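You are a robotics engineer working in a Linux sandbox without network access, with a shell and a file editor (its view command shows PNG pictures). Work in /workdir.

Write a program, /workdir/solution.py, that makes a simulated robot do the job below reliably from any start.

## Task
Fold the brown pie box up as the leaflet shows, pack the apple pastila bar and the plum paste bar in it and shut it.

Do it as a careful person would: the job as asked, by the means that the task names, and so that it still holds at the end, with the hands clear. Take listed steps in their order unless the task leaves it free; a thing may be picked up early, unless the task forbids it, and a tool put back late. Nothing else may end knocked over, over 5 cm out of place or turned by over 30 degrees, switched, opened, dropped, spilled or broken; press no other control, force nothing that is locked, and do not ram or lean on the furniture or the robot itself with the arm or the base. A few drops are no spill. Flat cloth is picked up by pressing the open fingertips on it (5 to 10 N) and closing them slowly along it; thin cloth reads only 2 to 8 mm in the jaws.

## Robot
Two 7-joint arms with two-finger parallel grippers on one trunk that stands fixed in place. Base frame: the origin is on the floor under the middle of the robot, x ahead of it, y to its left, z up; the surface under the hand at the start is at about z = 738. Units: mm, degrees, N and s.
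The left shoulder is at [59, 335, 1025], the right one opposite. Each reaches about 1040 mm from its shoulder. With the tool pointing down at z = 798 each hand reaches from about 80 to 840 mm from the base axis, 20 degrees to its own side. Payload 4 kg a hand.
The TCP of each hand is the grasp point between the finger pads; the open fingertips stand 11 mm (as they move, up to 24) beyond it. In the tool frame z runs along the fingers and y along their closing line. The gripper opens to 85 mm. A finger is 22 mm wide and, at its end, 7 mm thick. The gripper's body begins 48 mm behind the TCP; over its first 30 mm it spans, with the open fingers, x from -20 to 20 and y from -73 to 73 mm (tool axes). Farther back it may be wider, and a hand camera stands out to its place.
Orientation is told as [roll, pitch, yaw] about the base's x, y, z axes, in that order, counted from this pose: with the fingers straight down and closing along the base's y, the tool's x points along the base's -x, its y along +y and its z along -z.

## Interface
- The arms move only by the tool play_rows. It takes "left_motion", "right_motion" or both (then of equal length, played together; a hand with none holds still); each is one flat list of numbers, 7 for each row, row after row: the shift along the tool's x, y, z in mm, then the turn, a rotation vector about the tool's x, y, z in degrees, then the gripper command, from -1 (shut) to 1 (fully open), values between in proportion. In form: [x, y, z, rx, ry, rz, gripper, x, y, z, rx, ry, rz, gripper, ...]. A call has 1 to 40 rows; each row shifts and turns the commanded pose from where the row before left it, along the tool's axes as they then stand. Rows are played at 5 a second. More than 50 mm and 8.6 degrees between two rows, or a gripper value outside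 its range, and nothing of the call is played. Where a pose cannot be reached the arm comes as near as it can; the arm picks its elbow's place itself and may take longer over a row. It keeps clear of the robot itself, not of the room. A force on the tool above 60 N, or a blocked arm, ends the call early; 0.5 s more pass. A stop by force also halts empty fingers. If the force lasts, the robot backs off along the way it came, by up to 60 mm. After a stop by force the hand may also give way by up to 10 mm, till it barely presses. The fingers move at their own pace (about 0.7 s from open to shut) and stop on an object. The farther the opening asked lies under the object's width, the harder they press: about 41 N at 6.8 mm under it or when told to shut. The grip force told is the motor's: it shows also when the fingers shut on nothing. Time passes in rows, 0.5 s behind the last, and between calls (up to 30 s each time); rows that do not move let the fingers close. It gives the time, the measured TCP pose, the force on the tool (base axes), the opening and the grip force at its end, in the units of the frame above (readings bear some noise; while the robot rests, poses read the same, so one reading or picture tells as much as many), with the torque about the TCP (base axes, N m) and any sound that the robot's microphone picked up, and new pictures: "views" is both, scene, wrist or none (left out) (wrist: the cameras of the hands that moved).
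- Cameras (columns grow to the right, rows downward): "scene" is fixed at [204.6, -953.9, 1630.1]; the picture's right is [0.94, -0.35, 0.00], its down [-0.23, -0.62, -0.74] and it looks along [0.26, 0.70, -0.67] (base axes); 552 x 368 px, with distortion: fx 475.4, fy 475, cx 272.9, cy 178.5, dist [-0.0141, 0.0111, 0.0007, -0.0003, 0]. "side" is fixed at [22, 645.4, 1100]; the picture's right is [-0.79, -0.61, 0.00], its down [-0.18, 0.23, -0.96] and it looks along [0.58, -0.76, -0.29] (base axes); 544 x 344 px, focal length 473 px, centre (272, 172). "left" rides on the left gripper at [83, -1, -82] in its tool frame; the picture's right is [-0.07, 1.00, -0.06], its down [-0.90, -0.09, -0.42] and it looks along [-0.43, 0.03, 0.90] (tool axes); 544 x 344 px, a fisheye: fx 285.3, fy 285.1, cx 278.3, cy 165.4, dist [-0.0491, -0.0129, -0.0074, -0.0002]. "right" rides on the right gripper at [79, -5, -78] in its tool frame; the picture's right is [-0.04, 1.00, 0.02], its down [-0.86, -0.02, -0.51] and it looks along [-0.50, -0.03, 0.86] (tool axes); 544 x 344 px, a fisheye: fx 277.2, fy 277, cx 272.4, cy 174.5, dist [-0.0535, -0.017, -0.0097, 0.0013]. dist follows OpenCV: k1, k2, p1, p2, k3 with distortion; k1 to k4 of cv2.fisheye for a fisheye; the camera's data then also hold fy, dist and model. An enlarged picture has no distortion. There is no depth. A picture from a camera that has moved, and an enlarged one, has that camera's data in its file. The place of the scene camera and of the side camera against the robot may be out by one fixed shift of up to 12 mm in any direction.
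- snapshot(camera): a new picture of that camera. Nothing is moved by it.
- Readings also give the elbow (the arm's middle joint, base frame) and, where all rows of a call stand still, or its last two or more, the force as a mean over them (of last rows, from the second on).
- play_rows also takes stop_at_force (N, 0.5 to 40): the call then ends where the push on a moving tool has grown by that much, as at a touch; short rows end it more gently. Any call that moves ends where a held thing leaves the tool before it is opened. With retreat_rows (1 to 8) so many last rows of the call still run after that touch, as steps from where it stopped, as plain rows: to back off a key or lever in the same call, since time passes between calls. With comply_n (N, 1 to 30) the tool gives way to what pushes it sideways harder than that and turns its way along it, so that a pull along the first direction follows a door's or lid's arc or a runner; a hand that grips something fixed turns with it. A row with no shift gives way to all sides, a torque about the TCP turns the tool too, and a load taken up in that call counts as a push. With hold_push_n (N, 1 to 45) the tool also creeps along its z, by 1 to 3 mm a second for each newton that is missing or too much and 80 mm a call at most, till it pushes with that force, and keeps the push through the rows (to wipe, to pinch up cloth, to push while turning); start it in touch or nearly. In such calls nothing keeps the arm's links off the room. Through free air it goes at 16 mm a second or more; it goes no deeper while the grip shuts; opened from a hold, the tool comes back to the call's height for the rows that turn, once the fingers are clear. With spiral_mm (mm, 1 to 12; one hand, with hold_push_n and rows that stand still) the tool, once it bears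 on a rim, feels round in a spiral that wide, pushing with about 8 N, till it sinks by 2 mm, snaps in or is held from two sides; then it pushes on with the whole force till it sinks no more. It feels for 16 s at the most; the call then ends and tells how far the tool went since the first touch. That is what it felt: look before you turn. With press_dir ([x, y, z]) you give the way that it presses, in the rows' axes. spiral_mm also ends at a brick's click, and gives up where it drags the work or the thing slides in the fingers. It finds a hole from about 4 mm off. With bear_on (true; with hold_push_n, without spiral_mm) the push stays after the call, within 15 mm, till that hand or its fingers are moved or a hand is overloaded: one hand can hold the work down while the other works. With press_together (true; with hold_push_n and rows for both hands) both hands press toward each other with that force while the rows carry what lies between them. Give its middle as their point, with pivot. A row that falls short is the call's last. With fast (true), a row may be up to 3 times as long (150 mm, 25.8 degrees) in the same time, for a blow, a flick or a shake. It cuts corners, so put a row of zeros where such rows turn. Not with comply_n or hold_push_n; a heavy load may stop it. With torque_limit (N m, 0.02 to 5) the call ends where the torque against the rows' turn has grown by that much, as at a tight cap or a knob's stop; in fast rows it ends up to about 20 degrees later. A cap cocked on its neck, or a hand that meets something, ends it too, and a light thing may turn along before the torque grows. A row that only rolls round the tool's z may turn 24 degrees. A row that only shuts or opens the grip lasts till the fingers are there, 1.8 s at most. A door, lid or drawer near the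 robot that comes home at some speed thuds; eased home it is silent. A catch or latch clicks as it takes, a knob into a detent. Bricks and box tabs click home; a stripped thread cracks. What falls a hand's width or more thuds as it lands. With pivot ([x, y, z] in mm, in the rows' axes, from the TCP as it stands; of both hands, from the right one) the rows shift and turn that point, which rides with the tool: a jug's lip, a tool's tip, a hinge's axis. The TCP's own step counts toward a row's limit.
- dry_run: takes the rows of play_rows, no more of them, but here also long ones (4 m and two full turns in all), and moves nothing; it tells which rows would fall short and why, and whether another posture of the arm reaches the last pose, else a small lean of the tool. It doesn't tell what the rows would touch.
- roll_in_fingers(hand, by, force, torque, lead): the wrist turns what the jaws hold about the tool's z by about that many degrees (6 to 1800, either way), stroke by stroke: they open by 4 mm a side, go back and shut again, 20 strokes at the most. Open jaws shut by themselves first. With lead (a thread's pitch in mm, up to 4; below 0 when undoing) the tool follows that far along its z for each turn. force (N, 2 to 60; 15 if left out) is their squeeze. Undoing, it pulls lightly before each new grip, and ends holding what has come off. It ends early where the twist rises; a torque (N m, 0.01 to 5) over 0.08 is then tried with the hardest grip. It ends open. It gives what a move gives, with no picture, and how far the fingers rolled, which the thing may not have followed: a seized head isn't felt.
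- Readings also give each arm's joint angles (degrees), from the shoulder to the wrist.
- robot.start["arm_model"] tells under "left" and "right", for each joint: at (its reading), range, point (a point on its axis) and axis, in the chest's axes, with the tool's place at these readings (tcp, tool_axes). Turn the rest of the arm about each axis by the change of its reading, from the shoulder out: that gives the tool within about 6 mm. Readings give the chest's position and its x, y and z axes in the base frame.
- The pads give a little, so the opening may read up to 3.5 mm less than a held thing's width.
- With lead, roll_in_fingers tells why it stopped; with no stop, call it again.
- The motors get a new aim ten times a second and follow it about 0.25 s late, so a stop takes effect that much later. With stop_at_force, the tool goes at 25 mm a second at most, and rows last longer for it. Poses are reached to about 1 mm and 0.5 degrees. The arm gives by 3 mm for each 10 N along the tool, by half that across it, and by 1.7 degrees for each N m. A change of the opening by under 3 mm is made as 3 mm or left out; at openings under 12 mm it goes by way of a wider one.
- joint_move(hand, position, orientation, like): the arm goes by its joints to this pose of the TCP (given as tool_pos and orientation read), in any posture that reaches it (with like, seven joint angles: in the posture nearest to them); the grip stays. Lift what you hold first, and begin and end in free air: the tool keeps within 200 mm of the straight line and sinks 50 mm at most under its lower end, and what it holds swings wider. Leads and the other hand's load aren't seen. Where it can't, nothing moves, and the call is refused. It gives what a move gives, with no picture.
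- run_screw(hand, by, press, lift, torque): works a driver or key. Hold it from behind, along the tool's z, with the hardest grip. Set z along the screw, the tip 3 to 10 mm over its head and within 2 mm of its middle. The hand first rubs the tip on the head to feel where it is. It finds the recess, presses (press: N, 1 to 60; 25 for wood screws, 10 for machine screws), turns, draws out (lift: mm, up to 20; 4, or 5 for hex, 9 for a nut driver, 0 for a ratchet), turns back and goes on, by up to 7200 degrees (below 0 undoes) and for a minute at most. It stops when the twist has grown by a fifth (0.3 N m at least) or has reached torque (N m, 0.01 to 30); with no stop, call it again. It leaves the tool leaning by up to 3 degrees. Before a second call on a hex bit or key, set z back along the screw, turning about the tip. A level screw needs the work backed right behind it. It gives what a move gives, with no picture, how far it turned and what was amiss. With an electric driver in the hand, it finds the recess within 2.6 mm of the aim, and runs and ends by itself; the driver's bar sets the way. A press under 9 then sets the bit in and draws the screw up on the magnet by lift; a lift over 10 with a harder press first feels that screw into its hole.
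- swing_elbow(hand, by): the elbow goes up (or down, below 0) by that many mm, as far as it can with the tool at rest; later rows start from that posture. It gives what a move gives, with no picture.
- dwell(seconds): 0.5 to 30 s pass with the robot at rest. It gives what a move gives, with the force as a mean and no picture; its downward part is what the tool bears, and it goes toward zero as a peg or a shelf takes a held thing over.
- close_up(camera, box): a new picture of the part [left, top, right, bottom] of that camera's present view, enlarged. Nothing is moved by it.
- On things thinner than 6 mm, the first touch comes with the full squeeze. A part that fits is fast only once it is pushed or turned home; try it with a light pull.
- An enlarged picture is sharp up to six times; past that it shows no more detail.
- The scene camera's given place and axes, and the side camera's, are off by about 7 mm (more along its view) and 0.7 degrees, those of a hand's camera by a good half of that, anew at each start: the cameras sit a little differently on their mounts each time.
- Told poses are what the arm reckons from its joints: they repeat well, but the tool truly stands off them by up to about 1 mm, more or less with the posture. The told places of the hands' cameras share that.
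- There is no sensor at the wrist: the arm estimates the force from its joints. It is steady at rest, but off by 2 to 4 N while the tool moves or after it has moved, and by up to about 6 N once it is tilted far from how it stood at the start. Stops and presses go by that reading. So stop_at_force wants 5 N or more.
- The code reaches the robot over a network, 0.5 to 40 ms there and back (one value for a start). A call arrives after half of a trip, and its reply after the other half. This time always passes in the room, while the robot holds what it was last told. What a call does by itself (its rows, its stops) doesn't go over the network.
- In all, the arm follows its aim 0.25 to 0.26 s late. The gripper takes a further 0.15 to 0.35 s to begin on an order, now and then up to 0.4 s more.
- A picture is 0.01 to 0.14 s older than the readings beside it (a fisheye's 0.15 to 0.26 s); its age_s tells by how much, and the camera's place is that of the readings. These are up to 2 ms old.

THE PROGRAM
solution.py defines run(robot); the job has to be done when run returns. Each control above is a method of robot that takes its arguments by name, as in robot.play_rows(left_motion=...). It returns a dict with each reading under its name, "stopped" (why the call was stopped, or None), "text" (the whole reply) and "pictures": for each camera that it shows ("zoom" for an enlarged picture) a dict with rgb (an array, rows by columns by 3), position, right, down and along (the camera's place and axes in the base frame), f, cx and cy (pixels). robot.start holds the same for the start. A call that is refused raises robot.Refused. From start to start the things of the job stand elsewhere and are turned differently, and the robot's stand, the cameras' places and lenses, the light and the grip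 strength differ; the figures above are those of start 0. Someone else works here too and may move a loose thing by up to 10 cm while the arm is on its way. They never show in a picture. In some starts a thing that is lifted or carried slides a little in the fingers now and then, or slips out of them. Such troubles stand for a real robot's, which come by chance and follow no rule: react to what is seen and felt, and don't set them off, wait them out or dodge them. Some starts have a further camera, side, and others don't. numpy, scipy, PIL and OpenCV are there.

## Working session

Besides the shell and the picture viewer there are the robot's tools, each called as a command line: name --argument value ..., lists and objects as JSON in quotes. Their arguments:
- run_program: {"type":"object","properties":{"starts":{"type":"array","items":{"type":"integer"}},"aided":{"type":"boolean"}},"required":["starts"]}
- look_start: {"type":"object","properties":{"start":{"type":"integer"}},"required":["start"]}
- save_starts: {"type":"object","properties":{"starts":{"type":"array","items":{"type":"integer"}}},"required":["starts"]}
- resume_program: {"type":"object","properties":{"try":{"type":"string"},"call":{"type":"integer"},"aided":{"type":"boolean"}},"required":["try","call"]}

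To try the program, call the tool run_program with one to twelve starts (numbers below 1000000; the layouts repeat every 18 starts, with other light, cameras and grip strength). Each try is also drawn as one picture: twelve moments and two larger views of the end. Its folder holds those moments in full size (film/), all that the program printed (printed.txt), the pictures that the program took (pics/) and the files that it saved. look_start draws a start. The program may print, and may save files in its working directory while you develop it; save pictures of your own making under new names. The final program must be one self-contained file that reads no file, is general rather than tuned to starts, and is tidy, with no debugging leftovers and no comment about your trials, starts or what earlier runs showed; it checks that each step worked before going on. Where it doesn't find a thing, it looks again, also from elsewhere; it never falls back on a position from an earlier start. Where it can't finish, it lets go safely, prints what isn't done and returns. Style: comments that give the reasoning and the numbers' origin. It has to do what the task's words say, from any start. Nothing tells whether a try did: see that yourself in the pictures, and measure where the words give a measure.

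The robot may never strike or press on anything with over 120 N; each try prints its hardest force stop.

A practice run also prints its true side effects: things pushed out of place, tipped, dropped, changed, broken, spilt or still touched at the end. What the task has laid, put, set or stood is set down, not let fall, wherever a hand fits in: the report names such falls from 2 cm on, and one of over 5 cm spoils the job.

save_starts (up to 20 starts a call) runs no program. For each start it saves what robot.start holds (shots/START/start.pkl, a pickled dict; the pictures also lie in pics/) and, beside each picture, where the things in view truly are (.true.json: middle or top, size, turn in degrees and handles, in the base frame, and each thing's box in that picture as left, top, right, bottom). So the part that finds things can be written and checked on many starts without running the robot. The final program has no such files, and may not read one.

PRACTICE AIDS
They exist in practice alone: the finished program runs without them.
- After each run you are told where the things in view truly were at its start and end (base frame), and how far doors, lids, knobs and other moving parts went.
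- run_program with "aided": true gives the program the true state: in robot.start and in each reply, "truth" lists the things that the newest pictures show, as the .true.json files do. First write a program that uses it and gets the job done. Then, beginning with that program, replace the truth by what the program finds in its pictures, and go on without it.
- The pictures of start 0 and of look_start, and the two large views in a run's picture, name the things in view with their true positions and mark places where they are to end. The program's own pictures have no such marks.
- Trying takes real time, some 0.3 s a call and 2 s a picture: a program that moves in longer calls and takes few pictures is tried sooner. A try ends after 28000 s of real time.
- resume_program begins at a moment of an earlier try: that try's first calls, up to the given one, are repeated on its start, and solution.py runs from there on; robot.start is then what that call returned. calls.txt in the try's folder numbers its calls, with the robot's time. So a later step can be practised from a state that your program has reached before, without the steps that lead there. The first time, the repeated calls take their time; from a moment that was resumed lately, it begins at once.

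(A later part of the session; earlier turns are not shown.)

View /workdir/tmp/m.png

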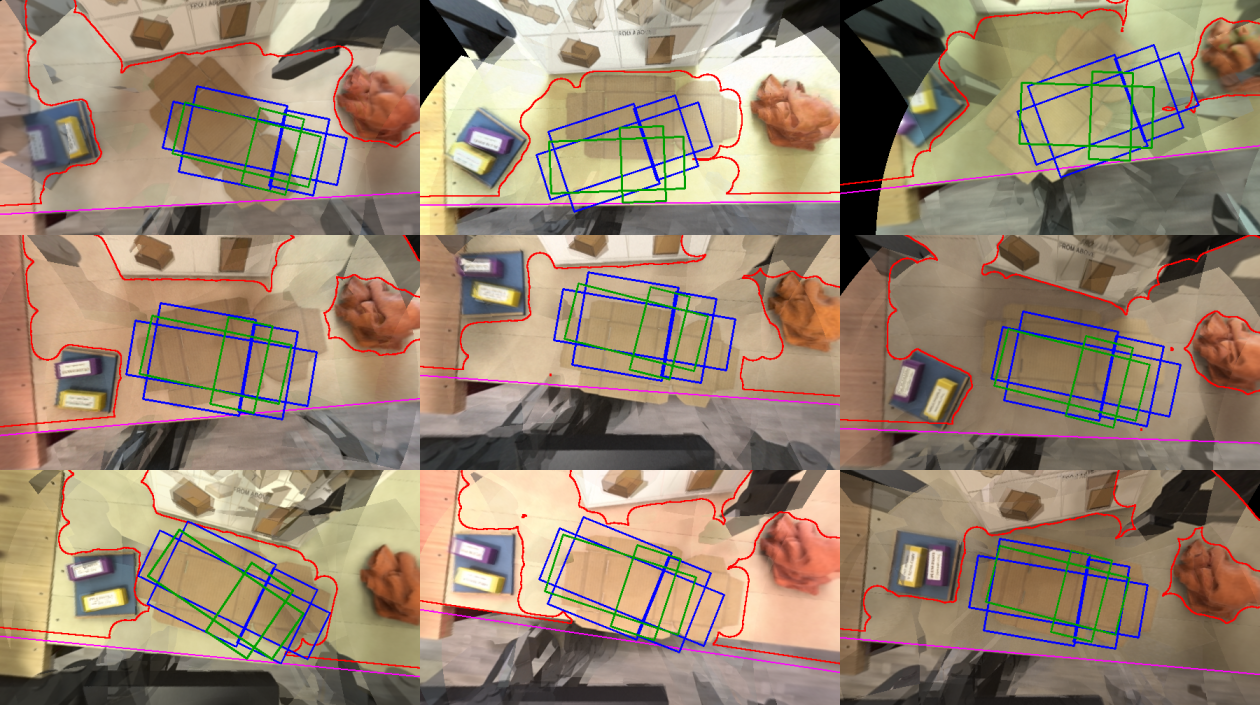

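```bash
cd /workdir && ls && ls src dev tmp && cat src/a_base.py
```

```text
dev
pics
runs
shots
solution.py
src
start0
tmp
dev:
build.py
cam.py
kin.py
lib0.py
lib1.py
lib2.py
mk.py
sA.py
sB.py
sC.py
sD.py
sE.py
sF.py
sG.py
sL.py
s_close1.py
s_front1.py
s_lid1.py
s_roll1.py
t_survey.py

src:
a_base.py
b_vision.py

tmp:
core.py
fitk.py
fits.pkl
m.png
m_left0.png
m_left1.png
m_right0.png
m_right1.png
m_scene0.png
m_scene1.png
m_side0.png
m_side1.png
mont.py
s0.png
s1.png
s10.png
s11.png
s12.png
s13.png
s14.png
s15.png
s16.png
s17.png
s2.png
s3.png
s4.png
s5.png
s6.png
s7.png
s8.png
s9.png
sv.py
t1.py
t2.py
top.py
top0.png
top1.png
truth.py
"""Folds the pie box as its leaflet shows, packs the two bars in it and shuts it.

Positions are given in the box's frame unless said otherwise: the origin lies on the table
under the middle of the box's floor, X runs across the blank away from the robot, Y along it
toward the front wall (the robot's left), and Z up. Units are mm, degrees, N and s.

The card springs back: a crease held at an angle a for a few seconds stays at about
0.64 (a - 11). Whatever has to stand square by itself is therefore folded to 150 or more.
"""
import re

import cv2
import numpy as np
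from scipy import ndimage
from scipy.optimize import least_squares
from scipy.spatial.transform import Rotation

HANDS = ("left", "right")
SIGN = {"left": 1, "right": -1}
SHOULDER = {hand: np.array([59.0, 335.0 * SIGN[hand], 1025.0]) for hand in HANDS}
WRIST = 309  # from the TCP back to the wrist's centre, by the arm model
DOWN = np.diag([-1.0, 1.0, -1.0])  # the tool's axes at orientation [0, 0, 0]


class Unfinished(Exception):
    """A step could not be done; the text says why."""


# ---------------------------------------------------------------------------- geometry

def vec(*values):
    return np.array(values, float)


def sin(degrees):
    return np.sin(np.radians(degrees))


def cos(degrees):
    return np.cos(np.radians(degrees))


def turn(axis, degrees):
    return Rotation.from_rotvec(np.radians(degrees) * np.asarray(axis, float)).as_matrix()


def about_x(degrees):
    return turn((1, 0, 0), degrees)


def about_z(degrees):
    return turn((0, 0, 1), degrees)


def steps(first, last, count):
    """Even steps that leave out the first value and end on the last."""
    return np.linspace(first, last, count + 1)[1:]


def tool(yaw, lean_x=0, lean_y=0):
    """Axes of a tool that points down, its body leaning toward +X and +Y by these angles.

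    At yaw 90 and 270 the jaws close along X, with the camera on the -Y and the +Y side;
    at yaw 180 they close along Y, with the camera on the +X side.
    """
    return turn((-lean_y, lean_x, 0), 1) @ about_z(yaw) @ DOWN


def tip_reach(opening):
    """How far the fingertips stand beyond the TCP: they swing on links 57.5 mm long."""
    return np.sqrt(57.5 ** 2 - (opening / 2 - 5.5) ** 2) - 33


def tip(point, axes, opening, offset=(0, 0)):
    """The waypoint (TCP, axes, opening) that brings a spot of the fingertips to a point.

    The spot lies at `offset` along the tool's x and y from the middle between the tips.
    """
    return vec(*point) - axes @ vec(*offset, tip_reach(opening)), axes, opening


class Frame:
    """A place on the table: an origin in the base frame and a turn about the vertical."""

    def __init__(self, x=0.0, y=0.0, z=0.0, yaw=0.0):
        self.origin, self.yaw, self.axes = vec(x, y, z), float(yaw), about_z(yaw)

    def to_base(self, points):
        return np.asarray(points, float) @ self.axes.T + self.origin

    def from_base(self, points):
        return (np.asarray(points, float) - self.origin) @ self.axes

    def moved(self, x=0.0, y=0.0, yaw=0.0, z=0.0):
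        """This frame shifted along its own axes and then turned."""
        return Frame(*self.to_base((x, y, z)), self.yaw + yaw)


# ---------------------------------------------------------------------------- the arms

class Arms:
    """Plays waypoints given in `frame`, and keeps track of the poses last commanded."""

    def __init__(self, robot):
        self.robot, self.reply, self.frame = robot, robot.start, Frame()
        self.aim = {hand: self._read(hand) for hand in HANDS}
        self.opening = {hand: min(85.0, self.width(hand)) for hand in HANDS}
        self.bearing = set()  # the hands that hold the card down
        self.heard = ""

    def _read(self, hand):
        angles = self.reply[hand + "_orientation"]
        return (vec(*self.reply[hand + "_tool_pos"]),
                Rotation.from_euler("xyz", angles, degrees=True).as_matrix() @ DOWN)

    def _local(self, hand, pose):
        return self.frame.from_base(pose[0]), self.frame.axes.T @ pose[1], self.opening[hand]

    def commanded(self, hand):
        return self._local(hand, self.aim[hand])

    def measured(self, hand):
        return self._local(hand, self._read(hand))

    def shifted(self, hand, shift=(0, 0, 0), opening=None):
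        position, axes, now = self.commanded(hand)
        return position + vec(*shift), axes, now if opening is None else opening

    def tip_at(self, hand, offset=(0, 0)):
        position, axes, _ = self.measured(hand)
        return position + axes @ vec(*offset, tip_reach(self.width(hand)))

    def width(self, hand):
        return self.reply[hand + "_gripper_width"]

    def grip(self, hand):
        return self.reply[hand + "_grip_force"]

    def force(self, hand):
        return self.frame.axes.T @ vec(*self.reply[hand + "_force"])

    def play(self, paths, **options):
        """Plays one row for each waypoint; says whether the rows ran to their end."""
        count = max(map(len, paths.values()))
        paths = {hand: path + path[-1:] * (count - len(path)) for hand, path in paths.items()}
        done = 0
        while done < count:
            motions = {}
            for hand, path in paths.items():
                rows = []
                for position, axes, opening in path[done:done + 40]:
                    before, was = self.aim[hand]
                    self.aim[hand] = self.frame.to_base(position), self.frame.axes @ axes
                    self.opening[hand] = opening
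                    rotation = Rotation.from_matrix(was.T @ self.aim[hand][1])
                    rows += [*(was.T @ (self.aim[hand][0] - before)),
                             *rotation.as_rotvec(degrees=True), opening / 42.5 - 1]
                motions[hand + "_motion"] = [float(value) for value in rows]
            self.reply = self.robot.play_rows(**motions, **options)
            text = self.reply["text"]
            self.heard += " ".join(re.findall(r"heard: (.*)", text))
            fell_short = re.search(r".*(out of reach|short by|would meet).*", text)
            if self.reply["stopped"] or fell_short:
                # The robot then commands the poses at which the hands stand.
                self.aim = {hand: self._read(hand) for hand in HANDS}
            if fell_short:
                raise Unfinished("an arm can't take a pose: " + fell_short[0])
            if not self.reply["stopped"]:
                done += 40
            elif "held thing left" in text:
                # Card that slides between the pads sets this off too. The steps judge their
                # grips by the jaws' readings, so the rows go on.
                done += max(1, int(re.search(r"stopped in row (\d+)", text)[1]) - 1)
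            else:
                return False
        return True

    def route(self, hand, waypoints, step, twist=8):
        """Rows along straight lines through the waypoints, `step` mm and `twist` degrees apart."""
        path, (start, was, _) = [], self.commanded(hand)
        for position, axes, opening in waypoints:
            rotation = Rotation.from_matrix(was.T @ axes).as_rotvec(degrees=True)
            count = np.ceil(max(1, np.linalg.norm(position - start) / step,
                                np.linalg.norm(rotation) / twist))
            path += [(start + (position - start) * k, was @ turn(rotation, k), opening)
                     for k in steps(0, 1, int(count))]
            start, was = position, axes
        return path

    def follow(self, paths, **options):
        if not self.play(paths, **options):
            raise Unfinished("a hand was stopped: " + str(self.reply["stopped"]))

    def stroke(self, hand, *waypoints, step=6, rest=0, **options):
        """A move in touch with something, with `rest` still rows at its end."""
        path = self.route(hand, waypoints, step)
        self.follow({hand: path + path[-1:] * rest}, **options)

    def move(self, hand, *waypoints, step=35, **options):
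        """A move that ends in free air.

        Where the hand comes to rest is then taken for the commanded pose, which cancels the
        arm's sag and whatever a press has crept.
        """
        self.stroke(hand, *waypoints, step=step, rest=2, **options)
        self.aim[hand] = self._read(hand)

    def jaws(self, hand, opening):
        """Sets the jaws and gives the width at which they stop."""
        self.follow({hand: [self.shifted(hand, opening=opening)] * 4})
        return self.width(hand)

    def unwind(self, hand, waypoint):
        """Goes by the joints to a posture with the elbow up and the wrist's roll in mid range."""
        position, axes = self.frame.to_base(waypoint[0]), self.frame.axes @ waypoint[1]
        angles = Rotation.from_matrix(axes @ DOWN).as_euler("xyz", degrees=True)
        out = position - SHOULDER[hand]
        bearing = np.degrees(np.arctan2(out[1], out[0]))
        roll = (angles[2] - bearing) % 360 - 180
        like = vec(-SIGN[hand] * bearing, 45, 0, 70, 0, 60, -SIGN[hand] * roll)
        self.reply = self.robot.joint_move(hand=hand, position=position.tolist(),
                                           orientation=angles.tolist(), like=like.tolist())
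        self.aim[hand] = self._read(hand)

    def within_reach(self, hand, waypoint):
        """The waypoint, drawn level toward the shoulder till the arm is short of full stretch."""
        position, axes, opening = waypoint
        out = position - WRIST * axes[:, 2] - self.frame.from_base(SHOULDER[hand])
        spare = np.sqrt(690 ** 2 - out[2] ** 2) / np.hypot(*out[:2])  # the links add up to 735
        return position - vec(*out[:2], 0) * max(0, 1 - spare), axes, opening

    def feel(self, hand, depth):
        """Lowers the hand till it touches, and gives the height of its fingertips there."""
        if self.play({hand: self.route(hand, [self.shifted(hand, (0, 0, -depth))], 2)},
                     stop_at_force=7):
            raise Unfinished("the table isn't where the pictures show it")
        # A stop gives way a little, so the tips are laid on again before the height is read.
        self.stroke(hand, self.shifted(hand, (0, 0, -3)), step=1.5, rest=2)
        return self.tip_at(hand)[2]

    def hold(self, hand, spot, axes):
        """Pins the card to the table. With 40 N the table's friction bears 12 N sideways."""
        self.move(hand, tip((*spot, 75), axes, 0))
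        self.stroke(hand, tip((*spot, 14), axes, 0), tip((*spot, 9), axes, 0), step=25)
        self.follow({hand: [self.commanded(hand)] * 16}, hold_push_n=40, comply_n=2,
                    press_dir=(-axes[2]).tolist(), bear_on=True)
        self.bearing.add(hand)

    def release(self, hand, lift=75):
        """Eases the push off before lifting, so that the card isn't flicked away."""
        waypoint = self.commanded(hand)
        self.bearing.discard(hand)
        self.follow({hand: [waypoint] * 14}, hold_push_n=1, comply_n=2,
                    press_dir=(-waypoint[1][2]).tolist())
        self.move(hand, self.shifted(hand, (0, 0, 6)), self.shifted(hand, (0, 0, lift)))
```

```bash
cd /workdir && cat src/b_vision.py
```

```text
# ---------------------------------------------------------------------------- pictures

class View:
    """A picture of a hand's camera. `mount` corrects the camera's told place and axes."""

    def __init__(self, picture, hand, mount):
        self.hand, self.mount = hand, mount
        self.lens = {key: picture[key] for key in ("f", "fy", "cx", "cy", "dist")}
        self.told = vec(*picture["position"]), vec(picture["right"], picture["down"],
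                                                    picture["along"]).T
        self.lab = cv2.cvtColor(picture["rgb"].astype(np.float32) / 255, cv2.COLOR_RGB2Lab)

    def pose(self):
        position, axes = self.told
        return position + axes @ self.mount[:3], axes @ turn(self.mount[3:], 1)

    def project(self, points):
        """Pixels of points of the base frame, by OpenCV's fisheye model."""
        position, axes = self.pose()
        x, y, z = np.moveaxis((points - position) @ axes, -1, 0)
        radius = np.hypot(x, y) + 1e-9
        angle = np.arctan2(radius, z)
        scale = angle * np.polyval([*self.lens["dist"][::-1], 1], angle ** 2) / radius
        scale = np.where(angle < 1.0, scale, 1e3)  # the picture is black from about 1 rad on
        return np.stack([self.lens["cx"] + self.lens["f"] * x * scale,
                         self.lens["cy"] + self.lens["fy"] * y * scale], -1)

    def colours(self, points):
        """Lab colours at a two-dimensional array of points; NaN outside the picture."""
        pixels = self.project(points).astype(np.float32)
        return cv2.remap(self.lab, pixels[..., 0], pixels[..., 1], cv2.INTER_LINEAR,
                         borderValue=(np.nan,) * 3)


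class Plan:
    """A level grid in the base frame, onto which pictures are laid as if seen from above."""

    def __init__(self, middle, half, z, cell):
        self.corner, self.cell, self.z = vec(*middle[:2]) - half, cell, z
        rows, columns = np.mgrid[:int(2 * half[0] / cell), :int(2 * half[1] / cell)]
        self.points = np.dstack([self.corner[0] + rows * cell, self.corner[1] + columns * cell,
                                 np.full(rows.shape, z)])
        self.shape = rows.shape

    def cells(self, points):
        return (np.asarray(points)[..., :2] - self.corner) / self.cell


# Light and shadow change the lightness more than the hue, so it counts for less.
LAB_WEIGHT = np.float32([0.5, 1, 1])


class Lines:
    """Points along straight lines of a model: cut edges, and creases, which show dark.

    A line is (is_crease, x0, y0, x1, y1, z); each is cut into `counts` pieces.
    """

    def __init__(self, lines, counts=None, spacing=7):
        lines = np.array(lines, float)
        runs = lines[:, 3:5] - lines[:, 1:3]
        lengths = np.linalg.norm(runs, axis=1)
        self.counts = np.ceil(lengths / spacing).astype(int) if counts is None else counts
        self.line = np.repeat(np.arange(len(lines)), self.counts)
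        part = np.concatenate([(np.arange(count) + 0.5) / count for count in self.counts])
        self.points = np.c_[lines[self.line, 1:3] + runs[self.line] * part[:, None],
                            lines[self.line, 5]]
        self.along = np.c_[(runs / lengths[:, None])[self.line], np.zeros(len(part))]
        self.across = self.along @ about_z(90).T
        self.crease = lines[self.line, 0] > 0


def search(view, plan, models, yaws, keep):
    """The likeliest (model index, frame) pairs, by how well the edges' directions agree."""
    image = cv2.GaussianBlur(view.colours(plan.points) * LAB_WEIGHT, (0, 0), 0.6)
    slope = np.nan_to_num(np.gradient(image, axis=0) + 1j * np.gradient(image, axis=1))
    # Squaring makes a slope's sign irrelevant; the divisor lets faint edges count like bold ones.
    field = (slope ** 2).sum(2) / ((abs(slope) ** 2).sum(2) + 0.7 ** 2)
    field = ndimage.gaussian_filter(field, 1)
    spectrum = np.fft.fft2(field)
    found = []
    for index, model in enumerate(models):
        lines = Lines(model, spacing=plan.cell)
        for yaw in yaws:
            cells = np.round(lines.points @ about_z(yaw).T / plan.cell).astype(int)
            across = lines.across @ about_z(yaw).T
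            pattern = np.zeros(plan.shape, complex)
            pattern[cells[:, 0], cells[:, 1]] = (across[:, 0] + 1j * across[:, 1]) ** 2
            scores = np.fft.ifft2(spectrum * np.fft.fft2(pattern).conj()).real / len(cells)
            best = np.unravel_index(scores.argmax(), plan.shape)
            found.append((scores[best], index, (*plan.points[best][:2], yaw)))
    return [entry[1:] for entry in sorted(found, reverse=True)[:keep]]


def measure(view, frame, lines, span):
    """Looks up to `span` mm to either side of each model point for its edge or crease.

    Gives the offsets across the lines, and how distinct each find is (NaN where out of view).
    """
    offsets = np.arange(-span - 6, span + 6.1, 0.5)
    spots = lines.points[:, None] + lines.across[:, None] * offsets[:, None]
    profile = np.mean([view.colours(frame.to_base(spots + lines.along[:, None] * shift))
                       for shift in np.linspace(-3, 3, 5)], 0) * LAB_WEIGHT
    edge = np.linalg.norm(ndimage.gaussian_filter1d(profile, 2, axis=1, order=1), axis=2) * 5
    dark = ndimage.gaussian_filter1d(profile[..., 0], 4.5, axis=1, order=2, truncate=5) * 90
    response = np.where(lines.crease[:, None], dark, edge)[:, 11:-11]
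    seen = np.isfinite(profile).all((1, 2))
    response[~seen] = 0
    best = response[:, 1:-1].argmax(1) + 1
    before, peak, after = (response[np.arange(len(best)), best + k] for k in (-1, 0, 1))
    between = (after - before) / np.maximum(2 * (2 * peak - before - after), 1e-6)
    distinct = np.where((peak >= before) & (peak >= after), np.maximum(peak, 0), 0)
    return offsets[best + 11] + 0.5 * np.clip(between, -1, 1), np.where(seen, distinct, np.nan)


def fit(views, model, frame, sizes=(), spans=(7, 4, 2.5), calibrate=False):
    """Fits a model's place and sizes, and if asked the cameras' mounts, to pictures.

    Gives the frame, the sizes and the share of the visible model points that were found.
    """
    hands = sorted({view.hand for view in views}) if calibrate else []
    mounts = [next(view.mount for view in views if view.hand == hand) for hand in hands]
    values = np.r_[frame.origin[:2], frame.yaw, sizes, np.ravel(mounts)]
    counts, split = Lines(model(*sizes)).counts, 3 + len(sizes)

    def unpack(values):
        for mount, new in zip(mounts, values[split:].reshape(-1, 6)):
            mount[:] = new
        return (Frame(*values[:2], frame.origin[2], values[2]),
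                Lines(model(*values[3:split]), counts))

    for span in spans:
        place, lines = unpack(values)
        finds, hits = [], []
        for view in views:
            offset, distinct = measure(view, place, lines, span)
            hits.append(((abs(offset) < 1.2) & (distinct > 1))[np.isfinite(distinct)])
            use = distinct > 0.7
            spots = (lines.points + lines.across * offset[:, None])[use]
            pixels, across, along = (view.project(place.to_base(spots + shift))
                                     for shift in (0, lines.across[use], lines.along[use]))
            # The row of this inverse turns a step in pixels into millimetres across the line.
            gauge = np.linalg.inv(np.stack([across - pixels, along - pixels], -1))[:, 0]
            finds.append((view, use, pixels, gauge, np.minimum(distinct[use] / 3, 1) ** 0.5))

        def misses(values):
            place, lines = unpack(values)
            points = place.to_base(lines.points)
            errors = [((view.project(points[use]) - pixels) * gauge).sum(1) * weight
                      for view, use, pixels, gauge, weight in finds]
            # A hand camera is told to sit within about 4 mm and 0.4 degrees of its data.
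            prior = values[split:] / np.tile([4, 4, 4, 0.4, 0.4, 0.4], len(mounts))
            return np.concatenate(errors + [prior / 2] * 40)

        values = least_squares(misses, values, loss="cauchy", f_scale=max(0.7, span / 5),
                               x_scale="jac", max_nfev=15).x
    hits = np.concatenate(hits)
    return unpack(values)[0], values[3:split], hits.sum() / max(len(hits), counts.sum() / 2)


# ---------------------------------------------------------------------------- the box

class Blank:
    """The cut card, 3 mm thick. All its panels follow from the floor's size and the walls' height.

    The offsets are those of the cutting pattern, measured on pictures taken from above.
    """

    def __init__(self, width, length, height):
        self.side, self.front, self.height = width / 2, length / 2, height
        self.lid, self.flap = length - 11, height - 8
        self.wing_crease, self.wing = width / 2 - 4.5, height - 8.5
        self.ear_crease, self.ear = length / 2 - 3.5, 0.4 * width - 1.3
        self.front_end = length / 2 + 2 * height + 4
        self.back_end = -length / 2 - height - self.lid - self.flap

    def footprint(self, margin):
        """Boxes (half width, least Y, greatest Y) that cover the flat blank."""
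        hinge = -self.front - self.height
        boxes = [(self.side - 4, self.back_end, self.front_end + 3),
                 (self.side + self.height, hinge - 4, self.ear_crease + self.ear),
                 (self.wing_crease + self.wing, hinge - self.lid + 15, hinge)]
        return [(half + margin, low - margin, high + margin) for half, low, high in boxes]

    def lines(self, *parts):
        """The edges and creases of those parts that still lie flat, on the card's upper face."""
        x, y, h, ear = self.side, self.front, self.height, self.ear_crease
        wing, rim, hinge = self.wing_crease, self.wing_crease + self.wing, -y - h
        end = hinge - self.lid
        half = {
            "front": [(0, 0, self.front_end, 18, self.front_end),
                      (0, 30, self.front_end + 3, 52, self.front_end + 3),  # a tab
                      (0, x - 4, y + 2 * h, x - 4, y + h + 12)],
            "sides": [(0, x + 6, ear + self.ear, x + h - 14, ear + self.ear),
                      (0, x + h - 2, y + 28, x + h - 2, y + 2),
                      (0, x + h, y - 8, x + h, 8 - y),
                      (0, x + h - 2, -y - 2, x + h - 2, -y - 28),
                      (1, x, y - 8, x, 8 - y),
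                      (1, x + 6, ear, x + h - 5, ear), (1, x + h - 5, -ear, x + 6, -ear),
                      (1, x - 8, -y, 0, -y)],
            "lid": [(1, x - 10, hinge, 0, hinge), (1, x - 14, end, 0, end),
                    (1, wing, hinge - 14, wing, end + 14),
                    (0, rim, hinge - 62, rim, end + 28),
                    (0, x - 24, self.back_end, 0, self.back_end)],
        }
        return mirrored([(*line, 3) for part in parts for line in half[part]])


def mirrored(lines):
    return lines + [(crease, -x1, y1, -x0, y0, z) for crease, x0, y0, x1, y1, z in lines]


def blank_lines(*sizes):
    return Blank(*sizes).lines("front", "sides", "lid")


def find_blank(view, table):
    """The frame, sizes and share of points found of the flat blank that fits a picture best."""
    plan = Plan(view.pose()[0], (480, 640), table + 3, 4)
    sizes = [(width, length, 53) for width in (141, 155, 169) for length in (136, 148, 160, 172)]
    # The blank lies with its front wall toward the robot's left, give or take.
    guesses = search(view, plan, [blank_lines(*size) for size in sizes], range(-75, 76, 3), 4)
    return max((fit([view], blank_lines, Frame(x, y, table, yaw), sizes[index], (12, 8, 5, 3))
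                for index, (x, y, yaw) in guesses), key=lambda result: result[2])



def inside(points, boxes):
    """Which points lie in one of the boxes (half width, least Y, greatest Y) about the Y axis."""
    x, y = points[..., 0], points[..., 1]
    return np.any([(abs(x) <= half) & (y >= low) & (y <= high) for half, low, high in boxes], 0)


class Table:
    """How far each spot of the table is from its edge and from everything but the blank."""

    def __init__(self, views, frame, blank):
        self.plan = Plan(frame.origin, (450, 600), frame.origin[2], 2)
        spots = frame.from_base(self.plan.points)
        own = inside(spots, blank.footprint(4))
        around = inside(spots, blank.footprint(30)) & ~own
        plain, rough, looks = np.zeros((3, *self.plan.shape), int)
        for view in views:
            image = view.colours(self.plan.points)
            seen = np.isfinite(image).all(2)
            usual = np.median(image[around & seen], 0)
            # The median wipes out the planks' seams and keeps the outlines of things.
            image = cv2.medianBlur(np.nan_to_num(image), 5)
            smooth = cv2.GaussianBlur(image * LAB_WEIGHT, (0, 0), 1)
            slope = np.sqrt(sum(np.gradient(smooth, axis=k) ** 2 for k in (0, 1)).sum(2))
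            edge = ndimage.binary_dilation(slope > 0.9, iterations=2)
            plain += (~edge & (image[..., 0] > 0.55 * usual[0])
                      & (np.linalg.norm(image[..., 1:] - usual[1:], axis=2) < 16))
            rough += edge & seen
            looks += seen
        # Fingers and shadows move from view to view, while a real outline shows in most.
        plain = own | (plain > 0) & (rough < np.maximum(3, 0.6 * looks))
        plain |= ndimage.binary_closing(plain, iterations=3) & inside(spots, blank.footprint(10))
        # Narrow gaps in an outline must not join the table to what lies beyond it.
        regions, _ = ndimage.label(ndimage.distance_transform_edt(plain) > 15)
        core = regions == regions[tuple(self.plan.cells(frame.origin).astype(int))]
        free = ndimage.distance_transform_edt(~core) <= 18
        self.edge = self._front_edge(free, frame.origin)
        things = ~free & (self.margin(self.plan.points) > 25)
        self.distance = self.plan.cell * (ndimage.distance_transform_edt(~things)
                                          - ndimage.distance_transform_edt(things))

    def _front_edge(self, free, middle):
        """The straight line on the robot's side along which the free surface mostly ends."""
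        ends = self.plan.points[1:][free[1:] & ~free[:-1]]
        lines = []
        for yaw in np.arange(-35, 35.1, 0.5):
            frame = Frame(*middle, yaw)
            offsets = frame.from_base(ends)[:, 0]
            counts = np.convolve(np.histogram(offsets, np.arange(-440, -20))[0], np.ones(7), "same")
            lines.append((counts.max(), frame.moved(counts.argmax() - 440)))
        return max(lines, key=lambda line: line[0])[1]

    def margin(self, points):
        """How far points lie inside the table's front edge."""
        return self.edge.from_base(points)[..., 0]

    def clearance(self, points):
        """How far points lie from the other things on the table."""
        return ndimage.map_coordinates(self.distance, np.moveaxis(self.plan.cells(points), -1, 0),
                                       order=1, mode="nearest")

    def best_place(self, frame, spots, wrists, ideal):
        """The frame near `ideal` that leaves room on the table and keeps the wrists in reach.

        A spot is (X, Y, the room it wants around it, the room it wants to the table's edge);
        a wrist is (hand, X, Y, Z).
        """
        shifts = np.mgrid[-200:201:5, -300:301:5, :1].reshape(3, -1).T
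        origins = (frame.origin + shifts)[:, None]
        spots = np.array(spots, float)
        places = []
        for yaw in range(-40, 21, 2):
            points = origins + (spots[:, :3] * (1, 1, 0)) @ about_z(yaw).T
            lack = [spots[:, 2] - self.clearance(points), spots[:, 3] - self.margin(points)]
            for hand, *wrist in wrists:
                # The elbow's range lets the wrist stand 245 to 733 mm from the shoulder.
                span = np.linalg.norm(origins + about_z(yaw) @ wrist - SHOULDER[hand], axis=2)
                lack += [(span - 700) / 2, (275 - span) / 2]
            cost = (sum(np.maximum(part.max(1), 0) ** 2 for part in lack)
                    + ((origins[:, 0, :2] - ideal[:2]) ** 2).sum(1) / 20 ** 2
                    + ((yaw - ideal[2]) / 4) ** 2)
            places.append((cost.min(), Frame(*origins[cost.argmin(), 0], yaw)))
        return min(places, key=lambda place: place[0])[1]


def rim_spots(boxes, room, margin):
    """Spots every 25 mm or so along the rims of boxes, for Table.best_place."""
    rims = [(0, *ends, 0) for half, low, high in boxes
            for ends in ((0, high, half, high), (half, high, half, low), (half, low, 0, low))]
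    points = np.r_[Lines(mirrored(rims), spacing=25).points[:, :2],
                   [line[1:3] for line in mirrored(rims)]]
    hidden = inside(points, [(half - 1, low + 1, high - 1) for half, low, high in boxes])
    return [(*point, room, margin) for point in points[~hidden]]
```

```bash
cd /workdir && cat dev/lib2.py && cat dev/sA.py
```

```text
import numpy as np, cv2, pickle, json, time, re
from scipy.spatial.transform import Rotation as Rot
R0=np.diag([-1.,1.,-1.])
def rpy(o): return Rot.from_euler('xyz',o,degrees=True).as_matrix()@R0
def torpy(R): return Rot.from_matrix(R@R0).as_euler('xyz',degrees=True)
def rot(ax,deg): return Rot.from_rotvec(np.radians(deg)*np.array(ax,float)).as_matrix()
RX=lambda d:rot([1,0,0],d); RY=lambda d:rot([0,1,0],d); RZ=lambda d:rot([0,0,1],d)
V=lambda *a:np.array(a,float)
sind=lambda d:np.sin(np.radians(d)); cosd=lambda d:np.cos(np.radians(d))
def lean(yaw,lx=0,ly=0):
    """tool turned by yaw, body leaning toward +X by lx and toward +Y by ly"""
    return rot([-ly,lx,0],1)@RZ(yaw)@R0
SH={'right side':'ns','left side':'fs','right front ear':'nfe','left front ear':'ffe','right back ear':'nbe','left back ear':'fbe','front wall':'fw','wall top':'wt','inner wall':'iw','back wall':'bw','lid':'lid','right lid wing':'nw','left lid wing':'fwg','lid flap':'flap'}
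class Bot:
    def __init__(s,robot):
        s.r=robot; s.last=robot.start; s.T={}; s.n=0; s.shown={}; s.cams=dict(robot.start.get('pictures',{}))
        s.open={h:min(85,s.last[h+'_gripper_width']) for h in('left','right')}
        for h in s.open:
            if s.open[h]<2: s.open[h]=0
        s.O=np.zeros(3); s.B=np.eye(3); s.note(s.last)
        s.cmd={h:s.meas_base(h) for h in('left','right')}; s.log={}
        if STATE: s.__dict__.update(pickle.loads(STATE)); s.note(s.last)
    def save(s):
        s.log[s.n]=pickle.dumps({k:v for k,v in s.__dict__.items() if k not in('r','last','log','cams')}|{'cams':{c:{k:(v if k!='rgb' else np.zeros(v.shape[:2]+(0,))) for k,v in p.items()} for c,p in s.cams.items()}})
        pickle.dump(s.log,open('state.pkl','wb'))
        with open('readings.txt','a') as f: print(json.dumps({k:v for k,v in s.last.items() if k not in('text','pictures','truth')}|{'n':s.n,'cmd':{h:[c[0].tolist(),c[1].tolist()] for h,c in s.cmd.items()}}),file=f)
    def ang(s,k): return s.T['brown pie box '+{v:k for k,v in SH.items()}[k]]['now']
    def note(s,r):
        s.fresh=[t['name'] for t in r.get('truth',[])]
        for t in r.get('truth',[]): s.T[t['name']]=t
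    def frame(s):
        b=s.T['brown pie box']; s.O=V(*b['centre'][:2],b['foot_top_z'][0]); s.B=RZ(b['yaw']-180); s.W,s.L=b['size'][:2]
    def meas_base(s,h): return np.array(s.last[h+'_tool_pos'],float),rpy(s.last[h+'_orientation'])
    def meas(s,h): p,R=s.meas_base(h); return s.B.T@(p-s.O),s.B.T@R
    def pose(s,h): p,R=s.cmd[h]; return s.B.T@(p-s.O),s.B.T@R
    def force(s,h): return s.B.T@np.array(s.last[h+'_force'])
    def line(s,a,b,step=40,turn=8):
        (p0,Ra),(p,R)=a[:2],b[:2]
        rv=Rot.from_matrix(Ra.T@R).as_rotvec()
        n=int(max(1,np.ceil(np.linalg.norm(p-p0)/step),np.ceil(np.degrees(np.linalg.norm(rv))/turn)))
        return [(p0+(p-p0)*k/n,Ra@Rot.from_rotvec(rv*k/n).as_matrix())+tuple(b[2:]) for k in range(1,n+1)]
    def play(s,left=None,right=None,sync=False,**kw):
        paths={h:p for h,p in(('left',left),('right',right)) if p}
        n=max(map(len,paths.values()))
        for h in paths: paths[h]=list(paths[h])+[paths[h][-1]]*(n-len(paths[h]))
        i=0
        while i<n:
            args={}
            for h,path in paths.items():
                if sync: s.cmd[h]=s.meas_base(h)
                p0,Ra=s.cmd[h]; rows=[]
                for w in path[i:i+40]:
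                    p,R=s.O+s.B@w[0],s.B@w[1]
                    if len(w)>2: s.open[h]=w[2]
                    rows+=[*(Ra.T@(p-p0)),*Rot.from_matrix(Ra.T@R).as_rotvec(degrees=True),s.open[h]/42.5-1]
                    p0,Ra=p,R
                s.cmd[h]=(p0,Ra); args[h+'_motion']=[float(x) for x in rows]
            s.last=s.r.play_rows(**args,**kw); s.n+=1; s.note(s.last)
            extra=[l for l in s.last['text'].split('\n') if not l.startswith(('clock','left_','right_','chest','right joints','left joints','stops so far')) and 'as much as was asked' not in l]
            if extra: print('   >>',s.n,extra)
            if 'out of reach' in s.last['text'] or 'short by' in s.last['text']: print(s.last['stopped']); raise RuntimeError('reach')
            if s.last['stopped']:
                for h in s.cmd: s.cmd[h]=s.meas_base(h)
            s.save()
            if s.last['stopped'] and 'held thing left' in s.last['text']:
                i+=int(re.search(r'stopped in row (\d+)',s.last['text'])[1])-1; continue
            if s.last['stopped']: break
            i+=40
        return s.last
    def path(s,h,ways,step=40,turn=8):
        out=[];a=s.pose(h)
        for w in ways: out+=s.line(a,w,step,turn); a=w
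        return out
    def go(s,h,*ways,step=40,turn=8,**kw): return s.play(**{h:s.path(h,ways,step,turn)},**kw)
    def both(s,l,r,step=40,turn=8,**kw): return s.play(left=s.path('left',l,step,turn),right=s.path('right',r,step,turn),**kw)
    def rep(s,tag='',hands=('left','right')):
        o=f'{s.n} {tag}'
        f=lambda v:'['+' '.join(f'{x:.0f}' for x in v)+']'
        for h in hands:
            p,R=s.meas(h); pc,Rc=s.pose(h)
            o+=f" | {h[0]} e{f(p-pc)} F{f(s.force(h))} g{s.last[h+'_gripper_width']:.0f}"
        o+=' | '+' '.join(f"{v}={s.T['brown pie box '+k]['now']:.0f}" for k,v in SH.items() if 'brown pie box '+k in s.fresh and abs(s.T['brown pie box '+k]['now']-s.shown.get(k,0))>.9)
        s.shown.update({k:s.T['brown pie box '+k]['now'] for k in SH if 'brown pie box '+k in s.fresh and abs(s.T['brown pie box '+k]['now']-s.shown.get(k,0))>.9})
        if 'brown pie box' in s.fresh:
            b=s.T['brown pie box']; o+=f" box{np.round(s.B.T@(V(*b['centre'])-s.O)).astype(int).tolist()} y{b['yaw']:.0f} t{b['tilt']}"
        print(o)
    def zoom(s,cam,pt,size=200):
        c=s.cams[cam]; d=s.O+s.B@V(*pt)-c['position']; z=d@c['along']
        u,v=c['cx']+c['f']*(d@c['right'])/z,c['cy']+c['f']*(d@c['down'])/z; r=c['f']*size/2/z
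        Hh,Ww=c['rgb'].shape[:2]
        r_=s.r.close_up(camera=cam,box=[int(max(0,u-r)),int(max(0,v-r)),int(min(Ww,u+r)),int(min(Hh,v+r))]); s.n+=1; s.note(r_); s.save(); return r_
    def snap(s,cam):
        r=s.r.snapshot(camera=cam); s.n+=1; s.note(r); s.cams[cam]=r['pictures'][cam]; s.save(); return r
def reach(w): return float(np.sqrt(57.5**2-(w/2-5.5)**2)-33)
def tip(pt,R,w,off=(0,0,0)):
    """TCP pose that puts the tool point (off + fingertip plane) at pt"""
    return (V(*pt)-R@(V(*off)+V(0,0,reach(w))),R,w)

def touch(b,h,d,f=6):
    p,R=b.pose(h); b.go(h,(p+V(*d),R),step=2,stop_at_force=f)
    if not b.last['stopped']: print('NO TOUCH')
def press(b,h,F=30):
    f0=b.force(h); c=.7 if h=='left' else .33
    p,R=b.pose(h); b.play(**{h:[(p+V(0,0,-F*c*.35),R)]+[(p+V(0,0,-F*c*.7),R)]*3})
    for k in range(2):
        e=b.force(h)-f0-V(0,0,F); p,R=b.pose(h); b.play(**{h:[(p+e*V(.3,.3,c),R)]*3})
def unload(b,h,up=0):
    p,R=b.meas(h); R=b.pose(h)[1]; b.go(h,(p,R),(p+V(0,0,4),R),(p+V(0,0,4+up),R),step=20)
def tipof(b,h,off=(0,0,0),meas=False):
    p,R=b.meas(h) if meas else b.pose(h); return p+R@(V(*off)+V(0,0,reach(b.open[h])))
def call(b,name,**kw):
    b.last=getattr(b.r,name)(**kw); b.n+=1; b.note(b.last); return b.last
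def posture(b,h,way):
    p,R=b.O+b.B@way[0],b.B@way[1]; s=1 if h=='left' else -1
    az=np.degrees(np.arctan2(p[1]-s*335,p[0]-59)); o=torpy(R)
    like=[-s*az,45,0,70,0,60,-s*((o[2]-az)%360-180)]
    call(b,'joint_move',hand=h,position=[float(x) for x in p],orientation=[float(x) for x in o],like=[float(x) for x in like])
    b.cmd[h]=(p,R); b.save(); print(h,b.last[h+'_joint angles'],np.round(b.meas(h)[0]-way[0],1))
def servo(b,h,d,F,f0,k=2.,n=2):
    d=V(*d)
    for i in range(n):
        e=F+(b.force(h)-f0)@d
        if abs(e)<1.5: break
        p,R=b.pose(h); b.play(**{h:[(p+d*e/k,R)]*3})
def sync(b,h):
    b.cmd[h]=b.meas_base(h); b.save()
def hold(b,h,pt,R,F=40,top=60):
    b.go(h,tip((*pt,top),R,0),tip((*pt,14),R,0),tip((*pt,9),R,0)); p,R=b.pose(h)
    b.play(**{h:[(p,R)]*16},hold_push_n=F,press_dir=list(R.T@V(0,0,-1)),bear_on=True,comply_n=2); b.rep('hold',[h]); b.frame()
def unhold(b,h,up=60):
    p,R=b.pose(h)
    b.play(**{h:[(p,R)]*14},hold_push_n=1,press_dir=list(R.T@V(0,0,-1)),comply_n=2); b.rep('unhold',[h])
    b.go(h,(p+V(0,0,6),R),(p+V(0,0,up),R),(p+V(0,0,up),R)); sync(b,h); b.rep('free',[h]); b.frame()
def side(b,s,H,Y=-22):
    W=b.W; R=lean(90); off=(0,7*s,0)
    def at(x,z,R=R): return tip((s*(W/2+x),Y,z),R,0,off)
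    def arc(a,r=H-15): return at(r*cosd(a)+1.5*sind(a),1.5+r*sind(a)-1.5*cosd(a))
    b.go('right',at(H+8,100),at(H+8,8),at(H+8,8))
    b.go('right',at(H+8,-2),at(H+8,-2),step=3); z0=tipof(b,'right',off,True)[2]
    b.go('right',at(H-8,z0-1.5),at(H-8,z0-1.5),step=3)
    r=s*tipof(b,'right',off,True)[0]-W/2; c=r-(H-8)
    b.go('right',*[at(r*cosd(a)-c,z0+r*sind(a)) for a in np.arange(0,37,3)],hold_push_n=11,press_dir=list(R.T@V(-s,0,0))); b.rep('up',['right'])
    b.go('right',at(H+10,z0+20),at(H+10,z0+20),step=6); sync(b,'right'); b.go('right',at(H+6,2),step=6); b.rep('off',[])
    if b.ang('ns' if s<0 else 'fs')<3: raise RuntimeError('no lift')
    b.go('right',at(H-6,2),*[at(H*cosd(a)-5,H*sind(a)-7) for a in np.arange(10,62,5)],step=5); b.rep('up',['right'])
    b.go('right',at(H+9,20),at(H+9,3),at(H-2,3),at(H-18,20),at(H-36,H-24),at(6,H-16),*[arc(a) for a in (100,110,120,130,140,150)],step=6)
    b.play(right=[arc(a) for a in (154,158,162,165,168)]+[arc(168)]*7,hold_push_n=24,press_dir=list(R.T@V(0,0,-1))); b.rep('over',['right'])
    b.go('right',*[arc(a) for a in (160,140,120,100,80)],at(25,100),at(25,100),step=10); sync(b,'right'); b.rep('off',[])
def ear(b,s,e,H,a1=150,wall=86):
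    up=V(s*cosd(wall),0,sind(wall)); hinge=V(s*b.W/2,e*(b.L/2-3.5),1.5); r=40; d=s*e; a0=-22
    def at(a,h,w,out=0):
        Q=rot(up,d*a); return tip(hinge+up*h+Q@V(s*out,e*r,0),Q@lean(180-d*90,s*(90-wall),0),w)
    b.go('right',at(a0,H+30,56,5)); b.go('right',at(a0,H-28,56,5),step=15)
    b.play(right=[at(a0,H-28,w) for w in (40,24,12,0,0,0)]+[at(a,H-28,0) for a in np.linspace(a0,a1,23)]+[at(a1,H-28,0)]*26); b.rep('ear',['right'])
    b.play(right=[at(a,H-28,0) for a in np.linspace(a1,90,9)]+[at(90,H-28,28)]*3)
    b.go('right',at(90,H+30,28),step=15); b.rep('off',[]); b.frame()
def front(b,H):
    W,L=b.W,b.L
    R=lean(180,-12,0); off=(0,7,0); D=2*H+5; P=H+3.5
    def at(y,z,R=R,w=0,off=off): return tip((0,L/2+y,z),R,w,off)
    b.go('left',at(D+10,30),at(D+10,10),at(D+10,10)); b.go('left',at(D+10,-2),at(D+10,-2),step=3); z0=tipof(b,'left',off,True)[2]
    b.go('left',at(D-11,z0-2.5),at(D-11,z0-2.5),step=3)
    r=tipof(b,'left',off,True)[1]-L/2-P; c=r+P-(D-11)
    b.go('left',*[at(P+r*cosd(a)-c,z0+r*sind(a)) for a in np.arange(0,46,3)],hold_push_n=10,press_dir=list(R.T@V(0,-1,0))); b.rep('up',['left'])
    b.go('left',at(D+10,z0+25),at(D+14,z0+20),at(D+14,z0+20),step=6); sync(b,'left'); b.rep('off',[])
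    R2=lean(180,-12,10); r=H+2
    def pad(y,z,R=R,w=70): return tip((0,L/2+y,z),R,w,(0,-w/2,0))
    def mid(y,z,w): return tip((0,L/2+y,z),R,w)
    b.go('left',pad(D+8,30,R2),pad(D+8,30,R2),pad(D+8,30,R2),pad(D+8,z0+1.5,R2),step=10)
    a0=8
    b.go('left',*[pad(P+(r-5)*cosd(a),z0+1.5+(r-3)*(sind(a)-sind(a0)),R2) for a in range(a0,60,5)],pad(P+14,42),pad(P+4,42),step=5); b.rep('up',['left'])
    b.play(left=[pad(P+4,42,R,w) for w in (70,60,50,40,30,20,12,3)]+[mid(P+2.5,42,0)]*4)
    def up(a,w): return mid(H*cosd(a)+7*cosd(45+a/2),36+H*sind(a)+7*sind(45+a/2),w)
    b.go('left',*[up(a,0) for a in range(5,61,5)]); b.rep('raise',['left'])
    b.play(left=[up(60,14)]*2+[up(a,14) for a in range(65,96,5)]+[up(95,14)]*14); b.rep('raise',['left'])
    b.play(left=[mid(0,101,16),mid(8,101,24),mid(20,100,30),mid(35,98,36),mid(45,98,40),mid(48,115,40),mid(50,135,40)]); b.rep('open',['left'])
def roll(b,H):
    W,L=b.W,b.L
    def at(y,z,w): return tip((0,L/2+y,z),lean(180,-12,0),w)
    def inner(y,z,w,l): return tip((0,L/2+y,z),lean(180,-12,l),w,(0,w/2,0))
    u=lambda a:V(cosd(a),sind(a))
    def link(f,g,l,w=None,r=38):
        p=V(0,1.5)+H*u(f)+7*u(f+.32*g)+r*u(f+g)+1.5*u(f+g-90)
        if w is None: w=((p-V(0,1.5))@u(f+90)+2.5)/cosd(l-90+f)
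        return inner(*p,w,l)
    b.go('left',inner(90,135,70,10),inner(85,80,70,10),step=15)
    for f,g,l,w in [(45,35,10,70),(70,50,15,70),(78,80,25,70),(80,105,25,70),(82,120,22,None),(85,135,14,None),(88,150,6,None),(90,168,0,None)]:
        b.go('left',link(f,g,l,w),step=4); b.rep(f'roll{f},{g}',['left'])
        if b.last['stopped'] or np.linalg.norm(b.force('left'))>25: b.zoom('scene',(0,60,40),240); return
    for w in (13,9):
        b.play(left=[at(-3.5,24,w)]*4); b.rep(f'pinch{w}',['left']); print(b.last['left_grip_force'])
    b.zoom('scene',(0,60,40),240)
    b.play(left=[at(-3.5,24,40)]*4); b.rep('open',['left'])
def run(robot):
    b=Bot(robot); b.frame(); W,L,H=b.W,b.L,58
    RL=lean(180,0,30)
    hold(b,'left',(0,50),RL)
    side(b,-1,H); b.frame()
    b.go('right',tip((0,-60,110),lean(90),0))
    side(b,1,H); b.frame()
    b.go('right',tip((40,-130,110),lean(90),0),tip((40,-130,110),lean(180),0))
    ear(b,1,-1,H); ear(b,-1,-1,H)
    unhold(b,'left',75); hold(b,'left',(20,L/2+100),RL)
    ear(b,-1,1,H); b.go('right',tip((0,40,100),lean(180),30)); ear(b,1,1,H)
    hold(b,'right',(0,-30),lean(90,0,-15),top=100)
    unhold(b,'left',30)
    front(b,H); b.frame(); roll(b,H)
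```

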